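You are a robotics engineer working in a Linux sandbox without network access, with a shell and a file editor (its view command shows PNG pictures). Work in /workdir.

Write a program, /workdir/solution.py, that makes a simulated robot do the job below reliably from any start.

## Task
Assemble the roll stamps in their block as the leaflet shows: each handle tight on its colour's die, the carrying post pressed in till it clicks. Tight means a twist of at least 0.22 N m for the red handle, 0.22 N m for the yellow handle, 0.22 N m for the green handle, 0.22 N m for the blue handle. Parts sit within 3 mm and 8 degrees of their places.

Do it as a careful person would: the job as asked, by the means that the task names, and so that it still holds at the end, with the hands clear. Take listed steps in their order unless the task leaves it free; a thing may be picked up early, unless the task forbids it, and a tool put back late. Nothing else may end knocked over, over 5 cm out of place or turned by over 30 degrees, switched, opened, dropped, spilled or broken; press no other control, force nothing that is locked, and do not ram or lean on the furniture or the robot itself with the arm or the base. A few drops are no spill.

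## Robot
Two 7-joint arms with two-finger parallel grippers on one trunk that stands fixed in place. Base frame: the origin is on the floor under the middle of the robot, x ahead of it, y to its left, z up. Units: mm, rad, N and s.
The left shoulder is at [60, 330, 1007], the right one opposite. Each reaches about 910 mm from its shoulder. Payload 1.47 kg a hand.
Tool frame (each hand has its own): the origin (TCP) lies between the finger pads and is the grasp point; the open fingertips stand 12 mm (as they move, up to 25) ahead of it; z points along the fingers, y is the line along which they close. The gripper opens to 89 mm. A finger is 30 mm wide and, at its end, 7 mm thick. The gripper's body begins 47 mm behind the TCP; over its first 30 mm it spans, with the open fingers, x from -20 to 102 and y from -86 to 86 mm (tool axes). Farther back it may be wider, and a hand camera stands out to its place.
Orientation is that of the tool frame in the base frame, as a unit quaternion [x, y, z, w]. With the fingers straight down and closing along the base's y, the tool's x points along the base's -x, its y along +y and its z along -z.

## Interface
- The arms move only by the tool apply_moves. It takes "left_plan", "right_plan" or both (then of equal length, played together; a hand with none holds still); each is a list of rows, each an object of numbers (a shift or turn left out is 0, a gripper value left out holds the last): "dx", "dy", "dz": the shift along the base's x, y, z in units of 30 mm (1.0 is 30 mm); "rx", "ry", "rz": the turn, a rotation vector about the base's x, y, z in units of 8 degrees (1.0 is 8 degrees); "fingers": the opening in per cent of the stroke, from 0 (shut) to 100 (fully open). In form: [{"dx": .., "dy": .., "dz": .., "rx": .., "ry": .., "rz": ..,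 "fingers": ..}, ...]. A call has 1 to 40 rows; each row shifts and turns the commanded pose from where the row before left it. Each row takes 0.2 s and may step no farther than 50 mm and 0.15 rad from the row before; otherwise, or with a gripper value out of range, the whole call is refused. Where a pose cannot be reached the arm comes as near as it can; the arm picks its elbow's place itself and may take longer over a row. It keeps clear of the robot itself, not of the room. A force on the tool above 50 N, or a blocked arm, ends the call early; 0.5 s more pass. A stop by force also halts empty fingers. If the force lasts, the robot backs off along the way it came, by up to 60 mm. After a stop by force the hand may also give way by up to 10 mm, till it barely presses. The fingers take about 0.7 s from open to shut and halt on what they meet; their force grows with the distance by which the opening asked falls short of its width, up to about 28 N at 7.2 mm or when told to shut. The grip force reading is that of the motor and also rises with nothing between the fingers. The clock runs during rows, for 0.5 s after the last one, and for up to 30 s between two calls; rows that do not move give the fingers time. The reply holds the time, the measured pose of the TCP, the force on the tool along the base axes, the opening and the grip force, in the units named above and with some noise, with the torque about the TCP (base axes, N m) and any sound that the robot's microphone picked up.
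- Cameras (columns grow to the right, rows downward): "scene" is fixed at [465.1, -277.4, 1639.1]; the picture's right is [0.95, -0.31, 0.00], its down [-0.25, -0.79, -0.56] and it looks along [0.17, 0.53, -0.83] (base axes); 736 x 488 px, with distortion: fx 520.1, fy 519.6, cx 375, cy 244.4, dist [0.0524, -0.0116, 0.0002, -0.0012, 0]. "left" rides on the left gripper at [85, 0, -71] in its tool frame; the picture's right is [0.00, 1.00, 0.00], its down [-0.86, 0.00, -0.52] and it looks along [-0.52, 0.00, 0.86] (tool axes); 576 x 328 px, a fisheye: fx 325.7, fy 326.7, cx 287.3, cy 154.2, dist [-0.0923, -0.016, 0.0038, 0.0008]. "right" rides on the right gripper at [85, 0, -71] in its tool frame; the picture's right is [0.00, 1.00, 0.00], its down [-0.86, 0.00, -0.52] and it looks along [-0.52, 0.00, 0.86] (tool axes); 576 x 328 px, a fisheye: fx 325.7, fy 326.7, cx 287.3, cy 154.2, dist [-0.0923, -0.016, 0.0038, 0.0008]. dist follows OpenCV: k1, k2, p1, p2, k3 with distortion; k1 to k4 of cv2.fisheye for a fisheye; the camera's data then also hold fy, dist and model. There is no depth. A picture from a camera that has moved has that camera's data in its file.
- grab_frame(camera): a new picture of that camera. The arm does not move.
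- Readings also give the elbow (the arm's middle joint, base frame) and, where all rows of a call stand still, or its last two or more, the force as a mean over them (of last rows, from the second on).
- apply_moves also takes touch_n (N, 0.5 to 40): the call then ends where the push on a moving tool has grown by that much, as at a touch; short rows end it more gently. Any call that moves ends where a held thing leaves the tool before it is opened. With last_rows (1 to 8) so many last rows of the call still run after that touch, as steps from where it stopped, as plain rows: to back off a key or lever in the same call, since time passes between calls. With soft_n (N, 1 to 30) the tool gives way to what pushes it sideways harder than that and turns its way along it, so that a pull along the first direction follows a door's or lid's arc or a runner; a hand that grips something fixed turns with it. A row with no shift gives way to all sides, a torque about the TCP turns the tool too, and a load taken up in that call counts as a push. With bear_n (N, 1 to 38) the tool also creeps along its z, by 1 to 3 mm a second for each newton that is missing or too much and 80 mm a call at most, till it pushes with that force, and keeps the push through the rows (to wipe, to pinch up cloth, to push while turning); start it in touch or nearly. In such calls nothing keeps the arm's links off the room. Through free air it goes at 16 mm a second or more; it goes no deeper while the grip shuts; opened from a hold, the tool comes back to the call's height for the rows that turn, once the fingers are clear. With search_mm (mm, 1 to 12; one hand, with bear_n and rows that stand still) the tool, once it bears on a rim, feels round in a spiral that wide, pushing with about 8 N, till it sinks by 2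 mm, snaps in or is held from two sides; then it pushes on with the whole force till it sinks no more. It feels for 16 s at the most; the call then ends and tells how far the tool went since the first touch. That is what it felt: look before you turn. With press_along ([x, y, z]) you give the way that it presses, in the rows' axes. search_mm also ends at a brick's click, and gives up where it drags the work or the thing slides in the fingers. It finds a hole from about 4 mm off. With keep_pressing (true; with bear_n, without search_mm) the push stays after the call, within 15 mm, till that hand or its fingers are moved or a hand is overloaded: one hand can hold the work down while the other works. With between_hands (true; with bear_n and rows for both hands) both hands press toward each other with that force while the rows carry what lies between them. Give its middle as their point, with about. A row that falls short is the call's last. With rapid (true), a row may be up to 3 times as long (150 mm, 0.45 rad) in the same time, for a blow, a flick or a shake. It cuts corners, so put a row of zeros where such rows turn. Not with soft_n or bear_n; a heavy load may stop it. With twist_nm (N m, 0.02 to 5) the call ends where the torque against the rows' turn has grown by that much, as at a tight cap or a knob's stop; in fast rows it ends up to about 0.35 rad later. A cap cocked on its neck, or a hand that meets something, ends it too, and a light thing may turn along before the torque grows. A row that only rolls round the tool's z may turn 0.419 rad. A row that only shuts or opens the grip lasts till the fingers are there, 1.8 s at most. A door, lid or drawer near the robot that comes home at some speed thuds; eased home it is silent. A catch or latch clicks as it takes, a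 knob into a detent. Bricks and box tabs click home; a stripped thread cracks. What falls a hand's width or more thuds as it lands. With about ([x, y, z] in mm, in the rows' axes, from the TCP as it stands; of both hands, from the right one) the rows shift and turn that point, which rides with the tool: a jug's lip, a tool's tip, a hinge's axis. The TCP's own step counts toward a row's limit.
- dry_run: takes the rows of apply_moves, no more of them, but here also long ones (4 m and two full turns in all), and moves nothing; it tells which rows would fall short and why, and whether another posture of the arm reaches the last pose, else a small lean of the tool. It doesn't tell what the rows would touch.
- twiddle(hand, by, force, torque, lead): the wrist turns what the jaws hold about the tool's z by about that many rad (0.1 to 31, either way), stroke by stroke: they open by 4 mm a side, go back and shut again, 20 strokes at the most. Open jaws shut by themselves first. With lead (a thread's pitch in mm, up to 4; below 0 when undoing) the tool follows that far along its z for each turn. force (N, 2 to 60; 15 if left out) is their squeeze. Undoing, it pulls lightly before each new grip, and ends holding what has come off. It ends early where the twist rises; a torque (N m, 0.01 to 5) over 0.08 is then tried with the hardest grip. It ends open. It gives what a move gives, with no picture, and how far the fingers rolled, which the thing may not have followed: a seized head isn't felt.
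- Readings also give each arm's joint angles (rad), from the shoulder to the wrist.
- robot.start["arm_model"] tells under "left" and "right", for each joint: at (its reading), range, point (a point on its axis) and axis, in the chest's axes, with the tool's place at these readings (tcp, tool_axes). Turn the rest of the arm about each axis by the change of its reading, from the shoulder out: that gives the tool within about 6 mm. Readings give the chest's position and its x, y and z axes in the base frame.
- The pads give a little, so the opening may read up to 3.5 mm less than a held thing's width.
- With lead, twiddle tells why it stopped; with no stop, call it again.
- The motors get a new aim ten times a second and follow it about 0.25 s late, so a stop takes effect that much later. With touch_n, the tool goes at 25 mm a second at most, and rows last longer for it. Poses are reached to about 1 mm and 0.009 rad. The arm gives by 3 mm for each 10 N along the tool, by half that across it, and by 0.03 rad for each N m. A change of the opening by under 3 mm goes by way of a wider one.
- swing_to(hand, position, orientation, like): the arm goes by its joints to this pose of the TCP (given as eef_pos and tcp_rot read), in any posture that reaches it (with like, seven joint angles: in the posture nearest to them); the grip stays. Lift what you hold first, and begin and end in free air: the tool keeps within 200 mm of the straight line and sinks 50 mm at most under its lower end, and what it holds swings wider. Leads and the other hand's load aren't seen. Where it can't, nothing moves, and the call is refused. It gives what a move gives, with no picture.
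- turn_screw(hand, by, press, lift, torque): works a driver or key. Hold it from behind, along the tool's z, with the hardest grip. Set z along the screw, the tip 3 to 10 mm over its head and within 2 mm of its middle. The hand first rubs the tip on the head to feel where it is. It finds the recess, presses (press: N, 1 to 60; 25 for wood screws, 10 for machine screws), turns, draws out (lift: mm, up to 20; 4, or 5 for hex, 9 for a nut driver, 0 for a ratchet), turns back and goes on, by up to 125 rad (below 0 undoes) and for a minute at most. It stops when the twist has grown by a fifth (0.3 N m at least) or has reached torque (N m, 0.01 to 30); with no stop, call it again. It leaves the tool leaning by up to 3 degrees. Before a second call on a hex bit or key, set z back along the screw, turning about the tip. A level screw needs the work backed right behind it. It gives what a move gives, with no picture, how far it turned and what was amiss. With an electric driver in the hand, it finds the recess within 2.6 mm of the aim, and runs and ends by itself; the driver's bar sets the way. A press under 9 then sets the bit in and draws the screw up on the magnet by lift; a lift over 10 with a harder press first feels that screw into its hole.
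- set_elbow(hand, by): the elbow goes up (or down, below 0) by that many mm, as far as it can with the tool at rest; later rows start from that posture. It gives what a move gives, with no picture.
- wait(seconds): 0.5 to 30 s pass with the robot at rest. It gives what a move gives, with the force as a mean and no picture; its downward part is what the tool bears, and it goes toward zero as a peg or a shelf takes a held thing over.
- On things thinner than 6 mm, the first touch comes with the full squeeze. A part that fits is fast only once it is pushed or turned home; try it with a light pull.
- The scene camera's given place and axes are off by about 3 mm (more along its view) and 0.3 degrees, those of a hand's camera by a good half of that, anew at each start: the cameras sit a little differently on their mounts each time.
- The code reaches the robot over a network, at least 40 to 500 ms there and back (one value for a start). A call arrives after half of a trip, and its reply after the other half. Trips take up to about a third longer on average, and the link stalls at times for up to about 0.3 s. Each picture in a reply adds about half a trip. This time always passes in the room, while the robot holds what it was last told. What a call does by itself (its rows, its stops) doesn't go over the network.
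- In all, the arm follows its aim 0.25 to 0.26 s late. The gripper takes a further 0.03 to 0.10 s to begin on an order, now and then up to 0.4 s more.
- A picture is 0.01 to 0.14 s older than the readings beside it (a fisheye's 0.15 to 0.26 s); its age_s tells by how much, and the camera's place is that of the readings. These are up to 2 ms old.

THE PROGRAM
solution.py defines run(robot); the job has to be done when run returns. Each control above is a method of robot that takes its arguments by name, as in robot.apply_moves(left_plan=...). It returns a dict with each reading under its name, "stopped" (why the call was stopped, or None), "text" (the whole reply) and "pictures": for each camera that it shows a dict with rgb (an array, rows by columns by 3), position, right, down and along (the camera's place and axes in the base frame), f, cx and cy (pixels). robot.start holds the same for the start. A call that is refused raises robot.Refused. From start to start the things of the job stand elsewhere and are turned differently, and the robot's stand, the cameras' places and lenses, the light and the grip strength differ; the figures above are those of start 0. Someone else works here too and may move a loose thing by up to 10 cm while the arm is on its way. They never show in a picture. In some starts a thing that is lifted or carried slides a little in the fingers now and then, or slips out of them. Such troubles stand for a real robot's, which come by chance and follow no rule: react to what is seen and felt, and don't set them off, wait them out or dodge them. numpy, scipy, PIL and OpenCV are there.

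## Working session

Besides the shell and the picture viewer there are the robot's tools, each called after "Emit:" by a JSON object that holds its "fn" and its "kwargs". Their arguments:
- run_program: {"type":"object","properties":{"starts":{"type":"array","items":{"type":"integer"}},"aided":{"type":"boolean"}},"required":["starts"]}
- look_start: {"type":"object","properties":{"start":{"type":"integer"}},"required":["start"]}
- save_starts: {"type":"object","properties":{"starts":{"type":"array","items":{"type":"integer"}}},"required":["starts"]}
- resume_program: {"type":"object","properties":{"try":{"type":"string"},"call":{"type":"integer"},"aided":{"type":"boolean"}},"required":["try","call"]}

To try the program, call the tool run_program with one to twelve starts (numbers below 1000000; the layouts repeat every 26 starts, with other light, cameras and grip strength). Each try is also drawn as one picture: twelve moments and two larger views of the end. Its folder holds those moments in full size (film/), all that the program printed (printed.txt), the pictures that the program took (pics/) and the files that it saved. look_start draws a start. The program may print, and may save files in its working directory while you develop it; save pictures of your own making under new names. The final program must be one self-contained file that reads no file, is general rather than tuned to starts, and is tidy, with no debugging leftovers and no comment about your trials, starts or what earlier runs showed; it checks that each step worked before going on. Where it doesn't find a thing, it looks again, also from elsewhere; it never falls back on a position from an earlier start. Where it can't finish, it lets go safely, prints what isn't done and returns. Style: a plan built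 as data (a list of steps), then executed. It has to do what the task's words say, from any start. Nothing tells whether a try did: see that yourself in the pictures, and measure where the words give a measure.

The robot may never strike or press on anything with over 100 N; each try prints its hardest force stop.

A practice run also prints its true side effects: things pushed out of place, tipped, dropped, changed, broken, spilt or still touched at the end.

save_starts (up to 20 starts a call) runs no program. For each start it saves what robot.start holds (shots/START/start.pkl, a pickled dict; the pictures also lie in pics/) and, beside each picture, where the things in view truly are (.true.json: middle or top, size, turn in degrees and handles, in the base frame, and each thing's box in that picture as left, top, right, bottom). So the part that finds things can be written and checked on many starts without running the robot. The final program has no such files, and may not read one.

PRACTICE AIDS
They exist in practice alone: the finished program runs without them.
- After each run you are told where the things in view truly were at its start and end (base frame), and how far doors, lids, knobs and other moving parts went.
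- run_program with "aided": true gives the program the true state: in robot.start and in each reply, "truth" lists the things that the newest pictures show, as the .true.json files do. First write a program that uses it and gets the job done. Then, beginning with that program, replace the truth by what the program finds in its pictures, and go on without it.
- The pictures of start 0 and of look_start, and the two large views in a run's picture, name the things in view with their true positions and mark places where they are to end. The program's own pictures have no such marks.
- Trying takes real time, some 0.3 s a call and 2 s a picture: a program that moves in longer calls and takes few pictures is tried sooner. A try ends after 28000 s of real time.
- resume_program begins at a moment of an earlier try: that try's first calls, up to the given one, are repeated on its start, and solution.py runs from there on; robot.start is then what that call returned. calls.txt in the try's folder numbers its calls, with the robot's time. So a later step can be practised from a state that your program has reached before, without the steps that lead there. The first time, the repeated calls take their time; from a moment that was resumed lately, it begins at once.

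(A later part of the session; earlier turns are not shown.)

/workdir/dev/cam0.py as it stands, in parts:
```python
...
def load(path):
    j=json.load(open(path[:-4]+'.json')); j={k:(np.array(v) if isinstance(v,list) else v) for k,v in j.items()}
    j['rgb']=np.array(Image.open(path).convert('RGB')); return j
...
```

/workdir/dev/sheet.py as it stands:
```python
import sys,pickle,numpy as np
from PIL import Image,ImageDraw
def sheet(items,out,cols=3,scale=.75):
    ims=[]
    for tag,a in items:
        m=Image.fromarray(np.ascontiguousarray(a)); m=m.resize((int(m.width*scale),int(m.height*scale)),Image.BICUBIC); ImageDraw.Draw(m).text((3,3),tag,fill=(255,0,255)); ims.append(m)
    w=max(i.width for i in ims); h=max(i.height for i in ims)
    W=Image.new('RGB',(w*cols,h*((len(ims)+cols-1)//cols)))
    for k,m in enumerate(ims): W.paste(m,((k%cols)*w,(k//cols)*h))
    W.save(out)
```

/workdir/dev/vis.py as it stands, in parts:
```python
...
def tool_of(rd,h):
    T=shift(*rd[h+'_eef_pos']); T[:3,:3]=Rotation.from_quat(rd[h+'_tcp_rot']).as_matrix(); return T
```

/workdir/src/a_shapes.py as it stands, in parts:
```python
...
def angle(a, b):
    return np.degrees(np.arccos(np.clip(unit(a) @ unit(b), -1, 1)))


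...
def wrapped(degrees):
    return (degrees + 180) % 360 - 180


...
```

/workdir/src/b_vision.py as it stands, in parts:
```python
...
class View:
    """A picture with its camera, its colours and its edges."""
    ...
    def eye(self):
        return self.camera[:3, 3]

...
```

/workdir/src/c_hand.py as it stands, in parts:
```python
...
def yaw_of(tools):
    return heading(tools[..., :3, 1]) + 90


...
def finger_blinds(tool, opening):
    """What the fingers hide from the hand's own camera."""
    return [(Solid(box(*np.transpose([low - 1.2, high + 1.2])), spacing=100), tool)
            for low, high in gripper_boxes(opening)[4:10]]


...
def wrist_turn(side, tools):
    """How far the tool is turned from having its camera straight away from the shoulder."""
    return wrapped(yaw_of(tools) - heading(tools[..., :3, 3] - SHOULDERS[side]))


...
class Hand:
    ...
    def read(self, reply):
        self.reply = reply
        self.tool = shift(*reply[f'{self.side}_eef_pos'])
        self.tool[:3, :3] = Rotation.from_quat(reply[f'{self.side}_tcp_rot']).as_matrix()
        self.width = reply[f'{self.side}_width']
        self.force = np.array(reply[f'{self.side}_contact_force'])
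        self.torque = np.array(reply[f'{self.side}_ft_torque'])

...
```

```bash
cd /workdir; cut -c1-250 runs/013_start1/log.txt | head -24
```

```text
0 0s p0 STEP get_ready
2 7s p0 STEP survey
15 26s p6 block 0.84 <723.2 165.1 740.0|0.0 0.0 -88.3>
15 26s p6 found red ferrule 0.85 <643.1 132.8 740.0|0.0 0.0 0.1>
15 26s p6 found yellow ferrule 0.85 <547.0 180.0 740.0|0.0 0.0 -0.1>
15 26s p6 found green ferrule 0.85 <634.3 208.0 740.0|0.0 0.0 0.0>
15 26s p6 found blue ferrule 0.82 <574.2 99.8 740.0|0.0 0.0 -0.1>
15 26s p6 found red handle 0.81 <724.7 -150.3 740.0|0.0 0.0 0.6>
15 26s p6 found green handle 0.78 <633.5 -15.7 740.0|0.0 0.0 0.0>
15 26s p6 found yellow handle 0.78 <550.9 -4.7 740.0|0.0 0.0 -0.6>
15 26s p6 found red die 0.76 <714.6 397.9 740.0|0.0 0.0 66.2>
15 26s p6 found blue die 0.75 <569.0 397.3 740.0|0.0 0.0 9.6>
15 26s p6 found yellow die 0.75 <632.5 530.1 740.0|0.0 0.0 11.7>
15 26s p6 found blue handle 0.75 <540.3 -121.2 740.0|0.0 0.0 -0.5>
15 26s p6 found green die 0.74 <726.4 520.3 740.0|0.0 0.0 24.9>
15 26s p6 found post 0.69 <822.8 -131.6 740.0|0.0 0.0 20.4>
15 26s p6 STEP calibrate_camera
16 47s p6    reply None None OUT OF REACH
16 47s p6 TROUBLE the left arm fell short
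16 47s p6 STEP calibrate_camera
17 48s p6 TROUBLE the left arm fell short
17 48s p6 STEP calibrate_camera
18 49s p6 TROUBLE the left arm fell short
18 49s p6 STEP calibrate_camera
```

```bash
cd /workdir; cat >> dev/vis.py <<'E'
def calls(d):
    f=open(d+'/calls.pkl','rb'); out=[]
    while True:
        try: out.append(pickle.load(f))
        except Exception: return out
def view_of(e,blinds=(),mount=None):
    pic=dict(e['pic']); pic['rgb']=cv2.imdecode(pic['rgb'],1)
    return View(pic,e.get('mount',np.eye(4)) if mount is None else mount,[*(finger_blinds(e['tool'],e['width']) if 'tool' in e else []),*blinds])
def fmt(w): return '<%s|%s>'%(' '.join('%.1f'%v for v in w[:3,3]),' '.join('%.1f'%v for v in np.degrees(Rotation.from_matrix(w[:3,:3]).as_rotvec())))
np.set_printoptions(suppress=True,linewidth=200)
E
cat > /tmp/a.py <<'E'
exec(open('dev/vis.py').read())
print([(j['at'],j['range']) for j in pickle.load(open('shots/1/start.pkl','rb'))['arm_model']['left']['joints']] if 'joints' in pickle.load(open('shots/1/start.pkl','rb'))['arm_model']['left'] else pickle.load(open('shots/1/start.pkl','rb'))['arm_model']['left'])
for s in (1,3):
  for n,name,kw,r,e in calls(f'runs/013_start{s}'):
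    if name!='grab_frame' and n>7 and n<18:
        T=tool_of(r,'left'); print(n,name,r['left_eef_pos'],round(wrapped(yaw_of(T))),round(wrist_turn('left',T)),round(angle(T[:3,2],-Z)),r['left_joint angles'],r['left_elbow'],[l for l in r['text'].split('\n') if 'reach' in l or 'allow' in l])
E
python3 /tmp/a.py | cut -c1-520
```

```text
{'at': [1.33779, -0.60737, -0.80809, 2.22599, -0.43406, 1.38143, -2.42636], 'range': [[-3.05433, 3.05433], [-2.02458, 2.05949], [-3.05433, 3.05433], [-0.05236, 3.15905], [-3.05433, 3.05433], [-1.65806, 3.10669], [-3.05433, 3.05433]], 'point': [[60.0, 330.0, 0.0], [60.0, 330.0, 0.0], [21.4, 492.7, 240.6], [65.2, 472.5, 261.3], [350.6, 268.0, 266.1], [350.6, 268.0, 266.1], [408.1, 218.2, 169.1]], 'axis': [[0.0, 0.0, -1.0], [0.973, 0.2309, 0.0], [0.1318, -0.5553, -0.8211], [0.5352, 0.7371, -0.4126], [-0.7419, 0.6437, 
8 apply_moves [599.6, 459.7, 984.9] 0 -13 32 [-0.119, -0.03, -0.134, 2.238, 0.326, 0.412, -0.515] [103.4, 343.8, 1301.9] ["left joints allow a turn about the tool's z of: [2.443, -3.491]"]
10 apply_moves [700.0, 451.1, 985.0] 0 -11 55 [-0.293, 0.267, 0.213, 1.93, 1.698, 0.042, -1.794] [185.5, 355.9, 1278.2] ["left joints allow a turn about the tool's z of: [1.222, -6.283]"]
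12 apply_moves [660.5, 199.9, 984.9] 0 12 58 [1.292, 0.452, -1.037, 1.88, 2.695, -0.086, -2.211] [146.0, 198.7, 1258.9] ["left joints allow a turn about the tool's z of: [2.443, -5.585]"]
14 apply_moves [600.5, 200.1, 985.1] 0 13 32 [0.363, 0.333, -0.028, 1.566, 2.887, -0.726, -2.662] [196.9, 279.3, 1268.3] ["left joints allow a turn about the tool's z of: [1.047, -5.76]"]
16 apply_moves [640.7, 197.1, 951.6] 32 45 18 [0.293, 1.096, 0.204, 0.394, 2.714, -1.47, -2.206] [329.4, 237.6, 1094.1] ['left hand out of reach, approached as far as the arm can: row 5 (row 5: the arm is stretched; short by 4.0 mm and 0.035 rad)', "left joints allow a turn about the tool's z of: [0.873, -5.236]"]
17 apply_moves [641.0, 196.9, 952.4] 32 45 18 [0.295, 1.094, 0.202, 0.396, 2.714, -1.47, -2.208] [328.2, 237.1, 1095.2] ["left joints allow a turn about the tool's z of: [0.873, -5.236]"]
8 apply_moves [596.7, 460.7, 985.8] 0 -14 32 [-0.113, -0.04, -0.141, 2.248, 0.326, 0.408, -0.522] [98.1, 343.3, 1300.3] ["left joints allow a turn about the tool's z of: [2.443, -3.491]"]
10 apply_moves [698.6, 449.6, 984.4] 0 -11 55 [-0.22, 0.26, 0.134, 1.936, 1.723, 0.054, -1.801] [185.3, 352.6, 1275.9] ["left joints allow a turn about the tool's z of: [1.222, -6.283]"]
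12 apply_moves [661.6, 198.9, 984.5] 0 12 58 [1.265, 0.445, -1.018, 1.866, 2.747, -0.091, -2.281] [148.4, 201.5, 1262.5] ["left joints allow a turn about the tool's z of: [2.443, -5.585]"]
14 apply_moves [601.9, 198.0, 982.8] 0 14 32 [0.323, 0.34, 0.038, 1.564, 2.836, -0.728, -2.609] [200.0, 278.7, 1267.2] ["left joints allow a turn about the tool's z of: [1.047, -5.76]"]
16 apply_moves [640.0, 195.3, 951.7] 32 45 18 [0.304, 1.025, 0.122, 0.522, 2.793, -1.405, -2.201] [320.2, 240.7, 1117.1] ['left hand out of reach, approached as far as the arm can: row 5 (row 5: the arm is stretched; short by 4.0 mm and 0.035 rad)', "left joints allow a turn about the tool's z of: [0.873, -5.236]"]
17 apply_moves [640.1, 195.3, 951.2] 32 45 18 [0.304, 1.025, 0.12, 0.525, 2.793, -1.403, -2.203] [320.2, 240.7, 1117.1] ["left joints allow a turn about the tool's z of: [0.873, -5.236]"]
```

```bash
cd /workdir && ls && wc -l src/*.py dev/*.py && cat dev/build.sh && cat src/a_shapes.py src/b_vision.py
```

```text
dev
pics
runs
shots
solution.py
src
start0
  174 src/a_shapes.py
  199 src/b_vision.py
  163 src/c_hand.py
  212 src/d_plan.py
   75 src/e_find.py
  397 src/f_job.py
   52 dev/base0.py
   17 dev/cal1.py
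   24 dev/cam0.py
   39 dev/debug.py
   24 dev/e1.py
   26 dev/e2.py
   17 dev/e3.py
   20 dev/e4.py
   64 dev/e5.py
   39 dev/e6.py
   31 dev/e7.py
   10 dev/e8.py
   13 dev/fit0.py
   14 dev/mont.py
   10 dev/sheet.py
   31 dev/vis.py
 1651 total
#!/bin/bash
cd /workdir; cat src/*.py > solution.py; [ "$1" = debug ] && cat dev/debug.py >> solution.py; python3 -c "import ast;ast.parse(open('solution.py').read())"; wc -l solution.py
"""Assembles the roll stamps: dies into the block, ferrules, handles, then the carrying post.

Lengths are in mm and angles in degrees. A pose is a 4 x 4 matrix. A part's frame has its
origin in the middle of its foot and z along its axis.
"""
from dataclasses import dataclass, field
from itertools import combinations, product

import cv2
import numpy as np
from scipy.sparse.csgraph import dijkstra
from scipy.spatial import ConvexHull
from scipy.spatial.transform import Rotation

TABLE = 740.0
X, Y, Z = np.eye(3)


# ---------------------------------------------------------------- poses

def shift(x=0.0, y=0.0, z=0.0):
    pose = np.eye(4)
    pose[:3, 3] = x, y, z
    return pose


def turn(axis, degrees):
    pose = np.eye(4)
    pose[:3, :3] = cv2.Rodrigues(np.radians(degrees) * np.asarray(axis, float))[0]
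    return pose


def raised(pose, height):
    return shift(z=height) @ pose


def twisted(pose, twist, centre):
    """The pose after a shift twist[:3] and a turn twist[3:] about the point centre."""
    return shift(*(centre + twist[:3])) @ turn(twist[3:], 1) @ shift(*-centre) @ pose


def carried(pose, points):
    return points @ pose[:3, :3].T + pose[:3, 3]


def inverse(pose):
    return np.linalg.inv(pose)


def unit(vectors):
    return vectors / (np.linalg.norm(vectors, axis=-1, keepdims=True) + 1e-12)


def angle(a, b):
    return np.degrees(np.arccos(np.clip(unit(a) @ unit(b), -1, 1)))


def heading(vector):
    return np.degrees(np.arctan2(vector[..., 1], vector[..., 0]))


def wrapped(degrees):
    return (degrees + 180) % 360 - 180


def apart(a, b):
    return np.linalg.norm(a[:3, 3] - b[:3, 3])


def span(reach, step):
    """Values from -reach to reach, about step apart, with 0 among them."""
    count = int(np.ceil(reach / step))
    return np.linspace(-reach, reach, 2 * count + 1)


# ---------------------------------------------------------------- shapes

def rings(sides, profile, x=0.0):
    """Corners of regular polygons at each (radius, height), with one side facing -y."""
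    a = np.radians(-90 + (np.arange(sides) + 0.5) * 360 / sides)
    return np.array([(x + r * c, r * s, z) for r, z in profile for c, s in zip(np.cos(a), np.sin(a))])


def box(xs, ys, zs):
    return np.array(list(product(xs, ys, zs)), float)


class Solid:
    """A convex body, with points along its edges and on its faces."""

    def __init__(self, corners, colour=None, spacing=2.5):
        hull = ConvexHull(corners)
        self.corners, self.colour = corners[hull.vertices], colour
        self.planes = np.unique(hull.equations.round(5), axis=0)
        normals, edges, skin = hull.equations[:, :3], [], []
        for i, triangle in enumerate(hull.simplices):
            for k, j in enumerate(hull.neighbors[i]):
                if i < j and normals[i] @ normals[j] < 0.9999:
                    a, b = corners[np.delete(triangle, k)]
                    count = max(1, round(np.linalg.norm(b - a) / spacing))
                    edges += [(a + (b - a) * (m + 0.5) / count, (b - a) / count, normals[i], normals[j])
                              for m in range(count)]
            count = int(np.ceil(np.ptp(corners[triangle], axis=0).max() / spacing))
            skin += [np.array([u, v, count - u - v]) @ corners[triangle] / count
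                     for u in range(count + 1) for v in range(count + 1 - u)]
        self.edges = np.array(edges)
        skin = np.vstack([self.corners, skin])
        self.skin = skin[np.unique(np.round(skin / (2 * spacing)), axis=0, return_index=True)[1]]

    def hides(self, points, eye):
        room = -(points @ self.planes[:, :3].T + self.planes[:, 3]) - 0.15
        rate = (eye - points) @ self.planes[:, :3].T + 1e-9
        enter = np.where(rate < 0, room / rate, 0).max(axis=1)
        leave = np.where(rate > 0, room / rate, 1).min(axis=1)
        return enter < leave


@dataclass(eq=False)
class Shape:
    solids: list
    symmetry: int = 1           # how many turns about z look alike; 0 for a round part
    marks: list = ()            # flat features on the solids: holes and pockets

    def __post_init__(self):
        self.edges = np.vstack([solid.edges for solid in [*self.solids, *self.marks]])
        self.corners = np.vstack([solid.corners for solid in self.solids])
        self.skin = np.vstack([solid.skin for solid in self.solids])
        self.colour = self.solids[0].colour
        self.middle = np.array([0, 0, self.solids[0].corners[:, 2].mean()])

    def unhidden(self, points, eye):
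        return ~np.any([solid.hides(points, eye) for solid in self.solids], axis=0)

    def outline(self, eye):
        """Points on the edges that show from eye, and the piece of edge that each stands for."""
        points, pieces, left, right = self.edges.transpose(1, 0, 2)
        sight = unit(eye - points)
        left_faces, right_faces = (left * sight).sum(1), (right * sight).sum(1)
        sharp = (left * right).sum(1) < 0.6
        shows = (left_faces * right_faces < 0) | (sharp & (np.minimum(left_faces, right_faces) > 0.15))
        points, pieces = points[shows], pieces[shows]
        free = self.unhidden(points, eye)
        return points[free], pieces[free]


def mark(sides, radius, height, x=0.0, spacing=2.5):
    return Solid(rings(sides, [(radius, height - 0.02), (radius, height + 0.02)], x), spacing=spacing)


COLOURS = ('red', 'yellow', 'green', 'blue')
POCKETS = {'red': (-127.5, 5, 29.0), 'yellow': (-53.2, 4, 31.8),    # place along the block,
           'green': (53.2, 6, 29.0), 'blue': (127.5, 8, 28.2)}      # sides and radius of the die
BLOCK_TOP, POCKET_FLOOR, DIE_TOP, STUD_TOP, FERRULE_TOP = 32.0, 20.0, 24.0, 43.0, 10.0

BLOCK = Shape([Solid(box((-168, 168), (-43, 43), (0, BLOCK_TOP)), 'white', 4)],
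              marks=[mark(sides, radius + 0.4, BLOCK_TOP, x) for x, sides, radius in POCKETS.values()]
              + [mark(4, 8.7, BLOCK_TOP)])
DIES = {colour: Shape([Solid(rings(sides, [(radius, 0), (radius, DIE_TOP)]), colour),
                       Solid(rings(12, [(3.5, DIE_TOP), (3.5, STUD_TOP)]))], sides)
        for colour, (_, sides, radius) in POCKETS.items()}
FERRULE = Shape([Solid(rings(32, [(12.5, 0), (12.5, FERRULE_TOP)]), 'yellow')], 0,
                [mark(16, 4.5, 0), mark(16, 4.5, FERRULE_TOP)])
CAP = [(14.2, 36), (17, 42), (17, 52), (15.6, 55.6), (11, 58.3), (4, 60)]
HANDLES = {colour: Shape([Solid(rings(24, CAP), colour), Solid(rings(24, [(13, 0), (13.8, 12), (13.8, 36)]))], 0)
           for colour in COLOURS}
BAR = np.vstack([box((-x, x), (-y, y), (117 - z, 117 + z))
                 for x, y, z in [(8, 24, 4), (5, 27, 4), (5, 24, 7), (7, 26, 6)]])
POST = Shape([Solid(BAR, 'brown'), Solid(box((-6, 6), (-6, 6), (0, 110)), 'yellow')], 2)
STAND = Shape([Solid(box((-28, 28), (-28, 28), (0, 26)))], 4)
STAND_FLOOR = 6.0
LEAFLET = Shape([Solid(np.array([(x + dx, y, z) for x, z in [(0, 1), (135, 265)]
                                 for y in (-210, 210) for dx in (0, 1)], float), 'white', 7)])


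# ---------------------------------------------------------------- vision

UPRIGHT_MOVES = np.eye(6)[[0, 1, 5]]    # what is free for a thing that rests on a level surface
WOOD = np.array([0.8, 0.63, 0.38])


class View:
    """A picture with its camera, its colours and its edges."""

    def __init__(self, picture, mount=np.eye(4), blinds=()):
        """mount corrects the camera's pose; blinds are (solid, pose) that stand in the way."""
        self.camera = np.eye(4)
        self.camera[:3] = np.transpose([picture[key] for key in ('right', 'down', 'along', 'position')])
        self.camera = self.camera @ mount
        self.fisheye = picture['model'] == 'fisheye'
        self.lens = np.array([[picture['f'], 0, picture['cx']], [0, picture['fy'], picture['cy']], [0, 0, 1]])
        self.dist = np.array(picture['dist'], float)
        self.blinds = list(blinds)
        self.rgb = cv2.GaussianBlur(np.asarray(picture['rgb'], np.float32), (0, 0), 0.7)
        self.size = np.array(self.rgb.shape[1::-1])
        self.colours = self.classify()
        red, green, blue = np.log(self.rgb + 6).transpose(2, 0, 1)
        self.support = self.edge_support(np.dstack([np.log(self.rgb.mean(2) + 15), 2 * (red - green), green - blue]))

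    @property
    def eye(self):
        return self.camera[:3, 3]

    def classify(self):
        """Masks of the parts' colours, with the picture balanced on the wood of the table."""
        spots = self.project(box(np.arange(480, 1000, 6), np.arange(-300, 600, 6), [TABLE]))
        u, v = spots[self.framed(spots)].astype(int).T
        samples = self.rgb[v, u]
        wood = samples[(samples[:, 0] > 1.1 * samples[:, 1]) & (samples[:, 1] > 1.28 * samples[:, 2])]
        balance = WOOD / np.median(wood, axis=0) if len(wood) > 10 else 1 / 255
        hue, saturation, value = cv2.split(cv2.cvtColor((self.rgb * balance).astype(np.float32), cv2.COLOR_RGB2HSV))
        tinted = (saturation > 0.2) & (value > 0.09)
        return {'red': tinted & ((hue < 17) | (hue > 340)) & (saturation > 0.3),
                'brown': tinted & (hue > 17) & (hue < 29) & (value < 0.62) & (saturation > 0.3),
                'yellow': tinted & (hue > 27) & (hue < 65) & (saturation + 0.03 * (hue - 35) > 0.65),
                'green': tinted & (hue > 70) & (hue < 160),
                'blue': (saturation > 0.1) & (value > 0.09) & (hue > 185) & (hue < 245),
                'white': (saturation < 0.27) & (value > 0.5),
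                'dark': (saturation < 0.35) & (value < 0.47)}

    @staticmethod
    def edge_support(tones):
        """For eight directions, how surely each pixel lies on an edge across that direction."""
        gu, gv = (cv2.Sobel(tones, cv2.CV_32F, *order, scale=1 / 8) for order in ((1, 0), (0, 1)))
        uu, uv, vv = (cv2.GaussianBlur((p * q).sum(2), (0, 0), 0.6) for p, q in ((gu, gu), (gu, gv), (gv, gv)))
        energy = uu + vv
        energy = energy + 0.02 ** 2 + 0.25 * cv2.dilate(energy, np.ones((5, 5)))
        return np.array([1.25 * np.maximum(0, (uu - vv) * np.cos(a) + 2 * uv * np.sin(a)) / energy
                         for a in np.arange(8, dtype=np.float32) * np.float32(np.pi / 4)])

    def project(self, points):
        x, y, z = np.moveaxis((points - self.eye) @ self.camera[:3, :3], -1, 0)
        k = self.dist
        if self.fisheye:
            r = np.hypot(x, y) + 1e-9
            t = np.arctan2(r, z).clip(0, 1.3)
            scale = t * np.polyval([k[3], k[2], k[1], k[0], 1], t * t) / r
            u, v = x * scale, y * scale
        else:
            x, y = (x / np.maximum(z, 1)).clip(-1.5, 1.5), (y / np.maximum(z, 1)).clip(-1.5, 1.5)
            r2 = x * x + y * y
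            scale = np.polyval([k[4], k[1], k[0], 1], r2)
            u = x * scale + 2 * k[2] * x * y + k[3] * (r2 + 2 * x * x)
            v = y * scale + 2 * k[3] * x * y + k[2] * (r2 + 2 * y * y)
        return np.stack([u, v], -1) * self.lens.diagonal()[:2] + self.lens[:2, 2]

    def ground(self, pixel, height):
        """The point at this height that the pixel shows."""
        undistort = cv2.fisheye.undistortPoints if self.fisheye else cv2.undistortPoints
        ray = self.camera[:3, :3] @ np.append(undistort(np.array([[pixel]], float), self.lens, self.dist), 1)
        return self.eye + ray * (height - self.eye[2]) / min(ray[2], -1e-3)

    def framed(self, pixels):
        return np.all((pixels > 4) & (pixels < self.size - 5), axis=-1)

    def sees(self, points):
        seen = self.framed(self.project(points))
        for solid, pose in self.blinds:
            seen &= ~solid.hides((points - pose[:3, 3]) @ pose[:3, :3], (self.eye - pose[:3, 3]) @ pose[:3, :3])
        return seen

    def pixel_size(self, point):
        return np.linalg.norm(point - self.eye) / self.lens[0, 0]

    def blobs(self, colour):
        """The middle (pixel) and area of each patch of a colour."""
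        mask = cv2.morphologyEx(self.colours[colour].astype(np.uint8), cv2.MORPH_CLOSE, np.ones((3, 3)))
        found = []
        for contour in cv2.findContours(mask, cv2.RETR_LIST, cv2.CHAIN_APPROX_SIMPLE)[0]:
            moments = cv2.moments(cv2.convexHull(contour))
            if moments['m00'] > 12 and cv2.contourArea(contour, True) < 0:
                found.append((np.array([moments['m10'], moments['m01']]) / moments['m00'], moments['m00']))
        return found

    def outline(self, shape, pose):
        """The shape's edges in view: points, their normals and lengths in pixels, share in view."""
        points, pieces = shape.outline(carried(inverse(pose), self.eye))
        points, pieces = carried(pose, points), pieces @ pose[:3, :3].T
        seen = self.sees(points)
        points, pieces = points[seen], pieces[seen]
        along = self.project(points + pieces / 2) - self.project(points - pieces / 2)
        return points, unit(along[:, ::-1] * [1, -1]), np.linalg.norm(along, axis=1), seen.mean()

    def edge_scores(self, shape, pose, offsets):
        """For each shift of the pose, the share of the shape's edges that the picture shows."""
        points, normals, lengths, _ = self.outline(shape, pose)
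        every = 1 + len(points) // 150
        points, normals, lengths = points[::every], normals[::every], lengths[::every]
        u, v = np.moveaxis(np.rint(self.project(points + offsets[:, None])).clip(0, self.size - 1).astype(int), -1, 0)
        return self.support[np.rint(heading(normals) / 22.5).astype(int) % 8, v, u] @ lengths / (lengths.sum() + 5)

    def colour_share(self, shape, pose):
        """The share of the shape's coloured faces that has the right colour in the picture."""
        right, eye = [], carried(inverse(pose), self.eye)
        for solid in shape.solids:
            if solid.colour:
                skin, centre = solid.skin[shape.unhidden(solid.skin, eye)], solid.corners.mean(0)
                points = carried(pose, centre + 0.8 * (skin - centre))
                u, v = np.rint(self.project(points[self.sees(points)])).astype(int).T
                right += list(self.colours[solid.colour][v, u])
        return np.mean(right) if right else 0.0

    def score(self, shape, pose):
        """How well the picture bears out this pose, from 0 to 1."""
        edges = self.edge_scores(shape, pose, np.zeros((1, 3)))[0]
        return edges * min(1, self.colour_share(shape, pose) / 0.4) * min(1, self.outline(shape, pose)[3] / 0.45)

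    def edge_misses(self, shape, pose, blur):
        """For points on the shape's edges: the way to the picture's nearest edge (pixels), the
        weight of that finding, and how the edge moves in the picture for a shift of the point."""
        points, normals, lengths, _ = self.outline(shape, pose)
        if not len(points):
            return points, lengths, lengths, points
        pixels, steps = self.project(points), np.arange(-6, 6.1, 0.5)
        line = (pixels[:, None] + normals[:, None] * steps[:, None]).astype(np.float32)
        profile = cv2.remap(self.rgb, line, None, cv2.INTER_CUBIC, borderMode=cv2.BORDER_REPLICATE)
        slope = np.linalg.norm(profile[:, 2:] - profile[:, :-2], axis=2)
        before, peak, after = slope[:, :-2], slope[:, 1:-1], slope[:, 2:]
        misses = steps[2:-2] + 0.25 * (after - before) / np.maximum(2 * peak - before - after, 1e-6)
        weights = (peak >= np.maximum(before, after)) * peak ** 2 / (peak ** 2 + 8 ** 2) / (1 + (misses / blur) ** 2) ** 2
        best = np.arange(len(points)), weights.argmax(1)
        rates = np.stack([((self.project(points + 0.1 * axis) - pixels) * normals).sum(1) / 0.1 for axis in (X, Y, Z)], 1)
        return points, misses[best].clip(-6, 6), weights[best] * np.minimum(lengths, 6) / 6, rates


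def twist_rates(points, rates, centre):
    return np.hstack([rates, np.cross(points - centre, rates) * np.pi / 180])


def weighted_solution(rates, misses, weights, damping):
    return np.linalg.solve((rates.T * weights) @ rates + np.diag(damping), (rates.T * weights) @ misses)


def refine(views, shape, pose, moves):
    """Pulls the shape's edges onto the pictures' edges, by the twists in moves only."""
    for blur in (3, 2, 1.5, 1, 1, 0.7):
        points, misses, weights, rates = map(np.concatenate, zip(*[view.edge_misses(shape, pose, blur) for view in views]))
        centre = carried(pose, shape.middle)
        step = weighted_solution(twist_rates(points, rates, centre) @ moves.T, misses, weights, [0.05] * len(moves))
        pose = twisted(pose, step @ moves, centre)
    return pose


def match(view, shape, poses, reach, moves=UPRIGHT_MOVES, step=2.0):
    """The best pose near any of poses, shifted by up to reach along the first two moves."""
    steps = span(reach, step * view.pixel_size(poses[0][:3, 3]))
    offsets = np.array(list(product(steps, steps))) @ moves[:2, :3]
    scores = np.array([view.edge_scores(shape, pose, offsets) for pose in poses])
    results = []
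    for index in np.argsort(-scores.max(1))[:2]:
        pose = refine([view], shape, shift(*offsets[scores[index].argmax()]) @ poses[index], moves)
        results.append((view.score(shape, pose), pose))
    return max(results, key=lambda result: result[0])


def calibrate(views, block):
    """Fits the block's pose and the camera's seat on the hand to views from several sides."""
    given, seat = [view.camera for view in views], np.zeros(6)
    stiffness = np.array([0, 0, 0, 0.3, 0.3, 0.3, 30, 30, 30])
    for blur in (3, 3, 2, 2, 1.5, 1, 1, 0.7, 0.7):
        rows = []
        for view in views:
            points, misses, weights, rates = view.edge_misses(BLOCK, block, blur)
            of_camera = -twist_rates(points, rates, view.eye) @ np.kron(np.eye(2), view.camera[:3, :3])
            rows.append((np.hstack([twist_rates(points, rates, block[:3, 3]) @ UPRIGHT_MOVES.T, of_camera]), misses, weights))
        rows.append((np.eye(9), np.r_[0, 0, 0, -seat], stiffness))
        step = weighted_solution(*map(np.concatenate, zip(*rows)), [0.05] * 9)
        block, seat = twisted(block, step[:3] @ UPRIGHT_MOVES, block[:3, 3]), seat + step[3:]
        mount = twisted(np.eye(4), seat, np.zeros(3))
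        for view, camera in zip(views, given):
            view.camera = camera @ mount
    return block, mount
```

```bash
cd /workdir && cat src/c_hand.py src/d_plan.py
```

```text
# ---------------------------------------------------------------- the hand

STROKE = 89.0
PAD_LENGTH, PAD_HALF_WIDTH = 34.0, 15.0
SHOULDERS = {'left': np.array([60, 330, 1007.0]), 'right': np.array([60, -330, 1007.0])}
ARM_LENGTH, WRIST_BEHIND, WRIST_ASIDE, ARM_RADIUS = 648.9, 247.0, 76.0, 62.0
EASY_POSTURE = [0, 0.3, 0, 1.6, 0, 1.3, 0]
CAMERA, CAMERA_TILT = np.array([85, 0, -71.0]), 31.0


def pointing(yaw, lean):
    """The tool with its camera towards yaw and its fingers leaning from straight down that way."""
    return turn(Z, yaw) @ turn(Y, -lean) @ turn(X, 180)


def yaw_of(tools):
    return heading(tools[..., :3, 1]) + 90


def fingertip(opening):
    """How far the fingertips stand ahead of the TCP."""
    return np.sqrt(55 ** 2 - (35.47 - (STROKE - opening) / 2) ** 2) - 30.04


def gripper_boxes(*openings):
    """Low and high corners (tool frame) of boxes that hold the hand at all these openings."""
    inner, outer = min(openings) / 2, max(openings) / 2
    front, back = max(map(fingertip, openings)), min(map(fingertip, openings))
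    boxes = [((-31, -53, -150), (31, 53, -47)), ((30, -15, -125), (110, 15, -62)),
             ((-56, -17, -130), (-30, 17, -72)), ((-40, -40, -230), (40, 40, -150))]
    for thickness, near, far in [(7.5, 0, 20), (17, 18, 50), (32, 49, 66), (48, 65, 100)]:
        for low, high in [(inner, outer + thickness), (-outer - thickness, -inner)]:
            boxes.append(((-PAD_HALF_WIDTH, low, back - far), (PAD_HALF_WIDTH, high, front - near)))
    return np.array(boxes, float)


def gripper_points(*openings):
    """Points on the surface of the hand, close together near the fingertips."""
    points = []
    for low, high in gripper_boxes(*openings):
        spacing = 8 if high[2] > -20 else 17
        grid = box(*(np.linspace(a, b, 1 + int(np.ceil((b - a) / spacing))) for a, b in zip(low, high)))
        points.append(grid[(np.isclose(grid, low) | np.isclose(grid, high)).any(1)])
    return np.vstack(points)


def finger_blinds(tool, opening):
    """What the fingers hide from the hand's own camera."""
    return [(Solid(box(*np.transpose([low - 1.2, high + 1.2])), spacing=100), tool)
            for low, high in gripper_boxes(opening)[4:10]]


def wrists(side, tools):
    axis = tools[..., :3, 2]
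    back = tools[..., :3, 3] - WRIST_BEHIND * axis
    inward = SHOULDERS[side] - back
    return back + WRIST_ASIDE * unit(inward - axis * (inward * axis).sum(-1, keepdims=True))


def spare_reach(side, tools):
    return ARM_LENGTH - np.linalg.norm(wrists(side, tools) - SHOULDERS[side], axis=-1)


def wrist_turn(side, tools):
    """How far the tool is turned from having its camera straight away from the shoulder."""
    return wrapped(yaw_of(tools) - heading(tools[..., :3, 3] - SHOULDERS[side]))


def forearm_points(side, tools):
    """Points on the underside of the wrist and forearm."""
    wrist = wrists(side, tools)[:, None]
    under = ARM_RADIUS * np.array([-Z, *(0.7 * (side_ - Z) for side_ in (X, -X, Y, -Y))])
    return np.hstack([wrist + share * (SHOULDERS[side] - wrist) + under for share in (0, 0.08, 0.16, 0.24, 0.32)])


def between(side, start, end, step, step_degrees=8.0):
    """Poses from start to end; the wrist turns the way that keeps it off its joint's stop."""
    radial = [heading(tool[:3, 3] - SHOULDERS[side]) for tool in (start, end)]
    yaw = radial[1] + wrist_turn(side, end) - radial[0] - wrist_turn(side, start)
    rest = np.degrees(Rotation.from_matrix((turn(Z, -yaw) @ end)[:3, :3] @ start[:3, :3].T).as_rotvec())
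    count = max(1, int(np.ceil(max(apart(start, end) / step, np.hypot(yaw, np.linalg.norm(rest)) / step_degrees))))
    poses = []
    for share in np.arange(1, count + 1) / count:
        pose = turn(Z, share * yaw) @ turn(rest, share) @ start
        pose[:3, 3] = start[:3, 3] + share * (end[:3, 3] - start[:3, 3])
        poses.append(pose)
    return poses


class Trouble(Exception):
    """Something went otherwise than planned; the step can be tried again."""


class Hand:
    """One arm: where it was told to be (aim), where it is (tool) and what it holds."""

    def __init__(self, robot, side):
        self.robot, self.side = robot, side
        self.mount = np.eye(4)
        self.part = self.hold = None    # the part in the fingers, and its pose in the tool frame
        self.clearness = 0.0            # how well that part showed when it was taken
        self.read(robot.start)
        self.aim = self.tool

    def read(self, reply):
        self.reply = reply
        self.tool = shift(*reply[f'{self.side}_eef_pos'])
        self.tool[:3, :3] = Rotation.from_quat(reply[f'{self.side}_tcp_rot']).as_matrix()
        self.width = reply[f'{self.side}_width']
        self.force = np.array(reply[f'{self.side}_contact_force'])
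        self.torque = np.array(reply[f'{self.side}_ft_torque'])

    def rows(self, poses, opening=None):
        rows = []
        for last, pose in zip([self.aim, *poses], poses):
            spin = np.degrees(Rotation.from_matrix(pose[:3, :3] @ last[:3, :3].T).as_rotvec())
            values = [*(pose - last)[:3, 3] / 30, *spin / 8]
            rows.append(dict(zip(('dx', 'dy', 'dz', 'rx', 'ry', 'rz'), map(float, values))))
            if opening is not None:
                rows[-1]['fingers'] = float(min(100, 100 * opening / STROKE))
        return {f'{self.side}_plan': rows}

    def follow(self, poses, opening=None, **options):
        """Moves through the poses, one a row. Returns why the move ended early, if it did."""
        for first in range(0, len(poses), 40):
            batch = poses[first:first + 40]
            self.read(self.robot.apply_moves(**self.rows(batch, opening), **options))
            stopped = self.reply['stopped']
            self.aim = self.tool if stopped or 'bear_n' in options else batch[-1]
            if stopped and 'left the tool' in stopped:
                if self.part:
                    self.part.pose, self.part.last_seen = None, np.r_[self.tool[:2, 3], TABLE]
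                self.part = None
                raise Trouble('the part slipped out of the fingers')
            if stopped and not options:
                raise Trouble(f'the {self.side} arm was stopped')
            if stopped:
                return stopped
        if apart(self.tool, self.aim) > 8:
            raise Trouble(f'the {self.side} arm fell short')
        return None

    def go(self, goal, step=30, opening=None, **options):
        return self.follow(between(self.side, self.aim, goal, step) + [goal], opening, **options)

    def lower(self, goal, touch):
        """Goes slowly down to the goal, or till the tool touches. Returns the height that is left."""
        self.follow(between(self.side, self.aim, goal, 2), touch_n=touch)
        return self.tool[2, 3] - goal[2, 3]

    def set_fingers(self, opening):
        self.follow([self.aim], opening)

    def swing(self, goal):
        self.read(self.robot.swing_to(hand=self.side, position=goal[:3, 3].tolist(), like=EASY_POSTURE,
                                      orientation=Rotation.from_matrix(goal[:3, :3]).as_quat().tolist()))
        self.aim = goal

    def look(self, blinds=()):
        picture = self.robot.grab_frame(camera=self.side)['pictures'][self.side]
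        return View(picture, self.mount, [*finger_blinds(self.tool, self.width), *blinds])


# ---------------------------------------------------------------- parts, grasps and room to move

HOVER = 60.0        # from this far above its grasp a part is looked at
SPARE_OPENING = 16.0


@dataclass
class Faces:
    """Two opposite faces by which a part can be held."""
    yaw: float          # the fingers close along the part's y, turned by this
    width: float
    low: float          # the heights between which the pads may bear
    high: float
    offset: float = 0.0


@dataclass(eq=False)
class Part:
    name: str
    shape: Shape
    faces: list
    seat: np.ndarray    # where it belongs, in the block's frame
    depth: float        # how far it sinks from the mouth of its seat
    tilts: tuple        # the ways it can come to rest, as turns about its y
    pose: np.ndarray = None
    last_seen: np.ndarray = None
    seated: bool = False
    barred: set = field(default_factory=set)    # grasps that didn't work from where it lies

    def resting(self, x, y, floor, yaw=0.0, tilt=0.0):
        pose = turn(Z, yaw) @ turn(Y, tilt)
        middle = carried(pose, self.shape.middle)
        return shift(x - middle[0], y - middle[1], floor - carried(pose, self.shape.corners)[:, 2].min()) @ pose

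    def alike(self):
        """The turns about its axis that leave the part looking the same."""
        return np.array([turn(Z, yaw) for yaw in np.arange(0, 360, 360 / (self.shape.symmetry or 24))])

    def aligned(self, pose, like):
        """The same placing as pose, turned about the part's axis to come nearest to like."""
        relative = pose[:3, :3].T @ like[:3, :3]
        yaw = np.degrees(np.arctan2(relative[1, 0] - relative[0, 1], relative[0, 0] + relative[1, 1]))
        pitch = 360 / self.shape.symmetry if self.shape.symmetry else 1e-6
        return pose @ turn(Z, pitch * round(yaw / pitch))


def make_parts():
    parts = []
    for colour, (x, sides, radius) in POCKETS.items():
        flat = radius * np.cos(np.pi / sides)
        far = radius if sides % 2 else flat
        faces = [Faces(yaw, flat + far, 14.5, DIE_TOP, (far - flat) / 2) for yaw in ((0, 180) if sides % 2 else (0,))]
        top = POCKET_FLOOR + DIE_TOP
        parts += [Part(f'{colour} die', DIES[colour], faces, shift(x, 0, POCKET_FLOOR), 12, (0, 90, 137)),
                  Part(f'{colour} ferrule', FERRULE, [Faces(0, 25, 2, FERRULE_TOP)], shift(x, 0, top), 19, (0, 90)),
                  Part(f'{colour} handle', HANDLES[colour], [Faces(0, 34, 42, 52)], shift(x, 0, top + 15), 4, (0, 84))]
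    bar = [Faces(0, 54, 111, 123), Faces(90, 16, 111, 123)]
    return parts + [Part('post', POST, bar, shift(0, 0, POCKET_FLOOR) @ turn(Z, 90), 12, (0, 89))]


@dataclass(eq=False)
class Grasp:
    key: tuple
    tool: np.ndarray    # the tool's pose in the part's frame
    width: float
    cost: float

    @property
    def opening(self):
        return min(STROKE, self.width + SPARE_OPENING)


def grasp_at(faces, lean, depth, aside=0.0):
    """The tool with the middle of the faces depth behind its tips, aside towards their lower corner."""
    return (shift(0, faces.offset, (faces.low + faces.high) / 2) @ pointing(faces.yaw, lean)
            @ shift(aside * np.sign(lean), 0, depth - fingertip(faces.width)))


def grasps_of(part):
    grasps = []
    for faces, lean, aside in product(part.faces, range(-120, 121, 10), (0, 5, 10)):
        slant = np.radians(min(abs(lean), 60))
        shallow = ((faces.high - faces.low) / 2 - (PAD_HALF_WIDTH - aside) * np.sin(slant)) / np.cos(slant)
        for depth in (shallow, 7, 12, 17) if lean or not aside else ():
            tool = grasp_at(faces, lean, depth, aside)
            x, _, z = carried(inverse(tool), box([0], [0], np.linspace(faces.low, faces.high, 40))).T
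            behind = fingertip(faces.width) - z
            overlap = (faces.high - faces.low) * np.mean((abs(x) < PAD_HALF_WIDTH) & (behind > 0) & (behind < PAD_LENGTH))
            body, skin = gripper_boxes(faces.width)[:3], carried(inverse(tool), part.shape.skin)[:, None]
            if overlap > 4.5 and not np.all((skin > body[:, 0] - 4) & (skin < body[:, 1] + 4), 2).any():
                cost = 0.5 * max(0, 9 - overlap) + 0.008 * aside ** 2 + 0.05 * abs(depth - 14) + (lean / 50) ** 2
                grasps.append(Grasp((faces.yaw, lean), tool, faces.width, cost))
    return grasps


class Room:
    """The height of everything on the table, for keeping the hands clear of it."""

    CELL, CORNER, SIZE = 2.0, np.array([300, -500]), (500, 650)

    def __init__(self, solids):
        heights = np.full(self.SIZE, TABLE, np.float32)
        for solid, pose in solids:
            corners = self.cells(carried(pose, solid.corners))
            (i, j), (k, m) = corners.min(0), corners.max(0) + 1
            cells = box(range(i, k), range(j, m), [0])[:, :2] * self.CELL + self.CORNER
            normals = solid.planes[:, :3] @ pose[:3, :3].T
            rise = normals[:, 2] + 1e-9
            levels = (normals @ pose[:3, 3] - solid.planes[:, 3] - cells @ normals[:, :2].T) / rise
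            top, bottom = levels[:, rise > 0].min(1), levels[:, rise < 0].max(1)
            heights[i:k, j:m] = np.maximum(heights[i:k, j:m], np.where(top > bottom, top, 0).reshape(k - i, m - j))
        self.tight, self.easy, self.wide = (
            cv2.dilate(heights, cv2.getStructuringElement(cv2.MORPH_ELLIPSE, (size, size))) for size in (5, 9, 17))

    def cells(self, points):
        return np.rint((points[..., :2] - self.CORNER) / self.CELL).astype(int).clip(0, np.array(self.SIZE) - 1)

    def clearances(self, side, tools, points, *maps):
        """How high above each map the arm and these points of the tool stay, for each pose."""
        points = np.hstack([points @ tools[:, :3, :3].transpose(0, 2, 1) + tools[:, None, :3, 3], forearm_points(side, tools)])
        cells = self.cells(points)
        return [(points[..., 2] - heights[cells[..., 0], cells[..., 1]]).min(1) for heights in maps]

    def costs(self, side, tools, openings, rise=HOVER, least=1.5):
        """How awkward each pose of the tool is; infinite where it is out of reach or hits something."""
        spare = np.minimum(spare_reach(side, tools), spare_reach(side, raised(tools, rise)))
        wrist, lean = abs(wrist_turn(side, tools)), np.degrees(np.arccos(-tools[:, 2, 2].clip(-1, 1)))
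        costs = 25 / np.maximum(spare, 1) + (wrist / 120) ** 2 + (lean / 45) ** 2 + 12 * abs(tools[:, 2, 1])
        costs[(spare < 3) | (wrist > 160) | (lean > 80) | (abs(tools[:, 2, 1]) > 0.55)] = np.inf
        possible = np.isfinite(costs)
        if possible.any():
            tight, easy = self.clearances(side, tools[possible], gripper_points(*openings), self.tight, self.easy)
            costs[possible] += np.where(tight < least, np.inf, 1.5 * (easy < least) + 0.3 * (tight < least + 1))
        return costs


def options(room, part, pose, grasps):
    """For each hand and grasp: the cost of holding the part at this pose, and the best tool pose."""
    costs, tools = [], []
    for side in SHOULDERS:
        poses = pose @ part.alike() @ np.array([grasp.tool for grasp in grasps])[:, None]
        table = np.empty(poses.shape[:2])
        for openings in {(grasp.width, grasp.opening) for grasp in grasps}:
            which = np.array([grasp.width == openings[0] for grasp in grasps])
            table[which] = room.costs(side, poses[which].reshape(-1, 4, 4), openings).reshape(which.sum(), -1)
        costs += [table.min(1) + [grasp.cost / 2 for grasp in grasps]]
        tools += [poses[np.arange(len(grasps)), table.argmin(1)]]
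    return np.concatenate(costs), np.concatenate(tools)


def free_spots(room, part, count):
    """Places in front of the robot where the part can be put down, the roomiest first."""
    gaps = cv2.distanceTransform((room.tight == TABLE).astype(np.uint8), cv2.DIST_L2, 5) * room.CELL
    spots = box(np.arange(570, 700, 10), np.arange(-190, 520, 10), [TABLE])
    gap = np.minimum(gaps[tuple(room.cells(spots).T)], 75) - 0.02 * abs(spots[:, 0] - 610)
    chosen = []
    for index in np.argsort(-gap):
        if gap[index] > 36 and all(np.linalg.norm(spots[index] - other) > 70 for other in chosen):
            chosen.append(spots[index])
    return sorted(chosen, key=lambda spot: abs(spot[1] - 0.6 * part.pose[1, 3]))[:count]


@dataclass
class Transfer:
    side: str
    grasp: Grasp
    pick: np.ndarray        # the tool's pose at the part
    place: np.ndarray       # the part's pose where it is let go
    final: bool


def plan_transfer(room, part, seat, seating_side):
    """The first move on the easiest way to the seat, which may lead over rests on the table."""
    grasps, places = grasps_of(part), [part.pose, seat]
    choices = list(product(SHOULDERS, grasps))
    found = [options(room, part, place, grasps) for place in places]
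    found[0][0][[(side, grasp.key) in part.barred for side, grasp in choices]] = np.inf
    found[1][0][[side != seating_side for side, _ in choices]] = np.inf
    detours = [[], [(0, 0)], [(part.tilts[1], yaw) for yaw in range(0, 360, 45)]]
    for detour, count, enough in zip(detours, (0, 5, 2), (10, np.inf, np.inf)):
        for spot, (tilt, yaw) in product(free_spots(room, part, count), detour):
            places.append(part.resting(*spot, yaw, tilt))
            found.append(options(room, part, places[-1], grasps))
        costs = np.array([cost for cost, _ in found])
        totals, previous = dijkstra((costs[:, None] + costs).min(2) + 4, indices=1, return_predecessors=True)
        if totals[0] < enough:
            following = previous[0]
            best = (costs[0] + costs[following]).argmin()
            side, grasp = choices[best]
            return Transfer(side, grasp, found[0][1][best], found[following][1][best] @ inverse(grasp.tool), following == 1)
    raise Trouble(f'no way was found to bring the {part.name} to its seat')


def longest_turn(room, side, pose, tool, openings):
    """Holding a round part at pose by tool: where the longest clockwise turn starts, and its length."""
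    yaws = np.arange(135, -136, -5) - wrist_turn(side, pose @ tool)
    free = np.isfinite(room.costs(side, np.array([pose @ turn(Z, yaw) @ tool for yaw in yaws]), openings, 25, 4))
    runs = [run for run in np.split(yaws, np.flatnonzero(np.diff(free)) + 1)[int(not free[0])::2]]
    run = max(runs, key=len, default=[0])
    return run[0], run[0] - run[-1]


def viewpoint(room, side, target, distance, yaws):
    """The easiest pose from which the hand's camera has the target in its free view, or None."""
    sight = turn(Y, 6 - CAMERA_TILT)[:3, 2]
    radial = heading(target - SHOULDERS[side])
    tools = np.array([shift(*target) @ pointing(radial + yaw, lean) @ shift(*-(CAMERA + distance * sight))
                      for yaw, lean in product(yaws, range(-10, 71, 10))])
    costs = room.costs(side, tools, [STROKE], rise=20, least=25) + (1 + tools[:, 2, 2])
    return tools[costs.argmin()] if np.isfinite(costs.min()) else None
```

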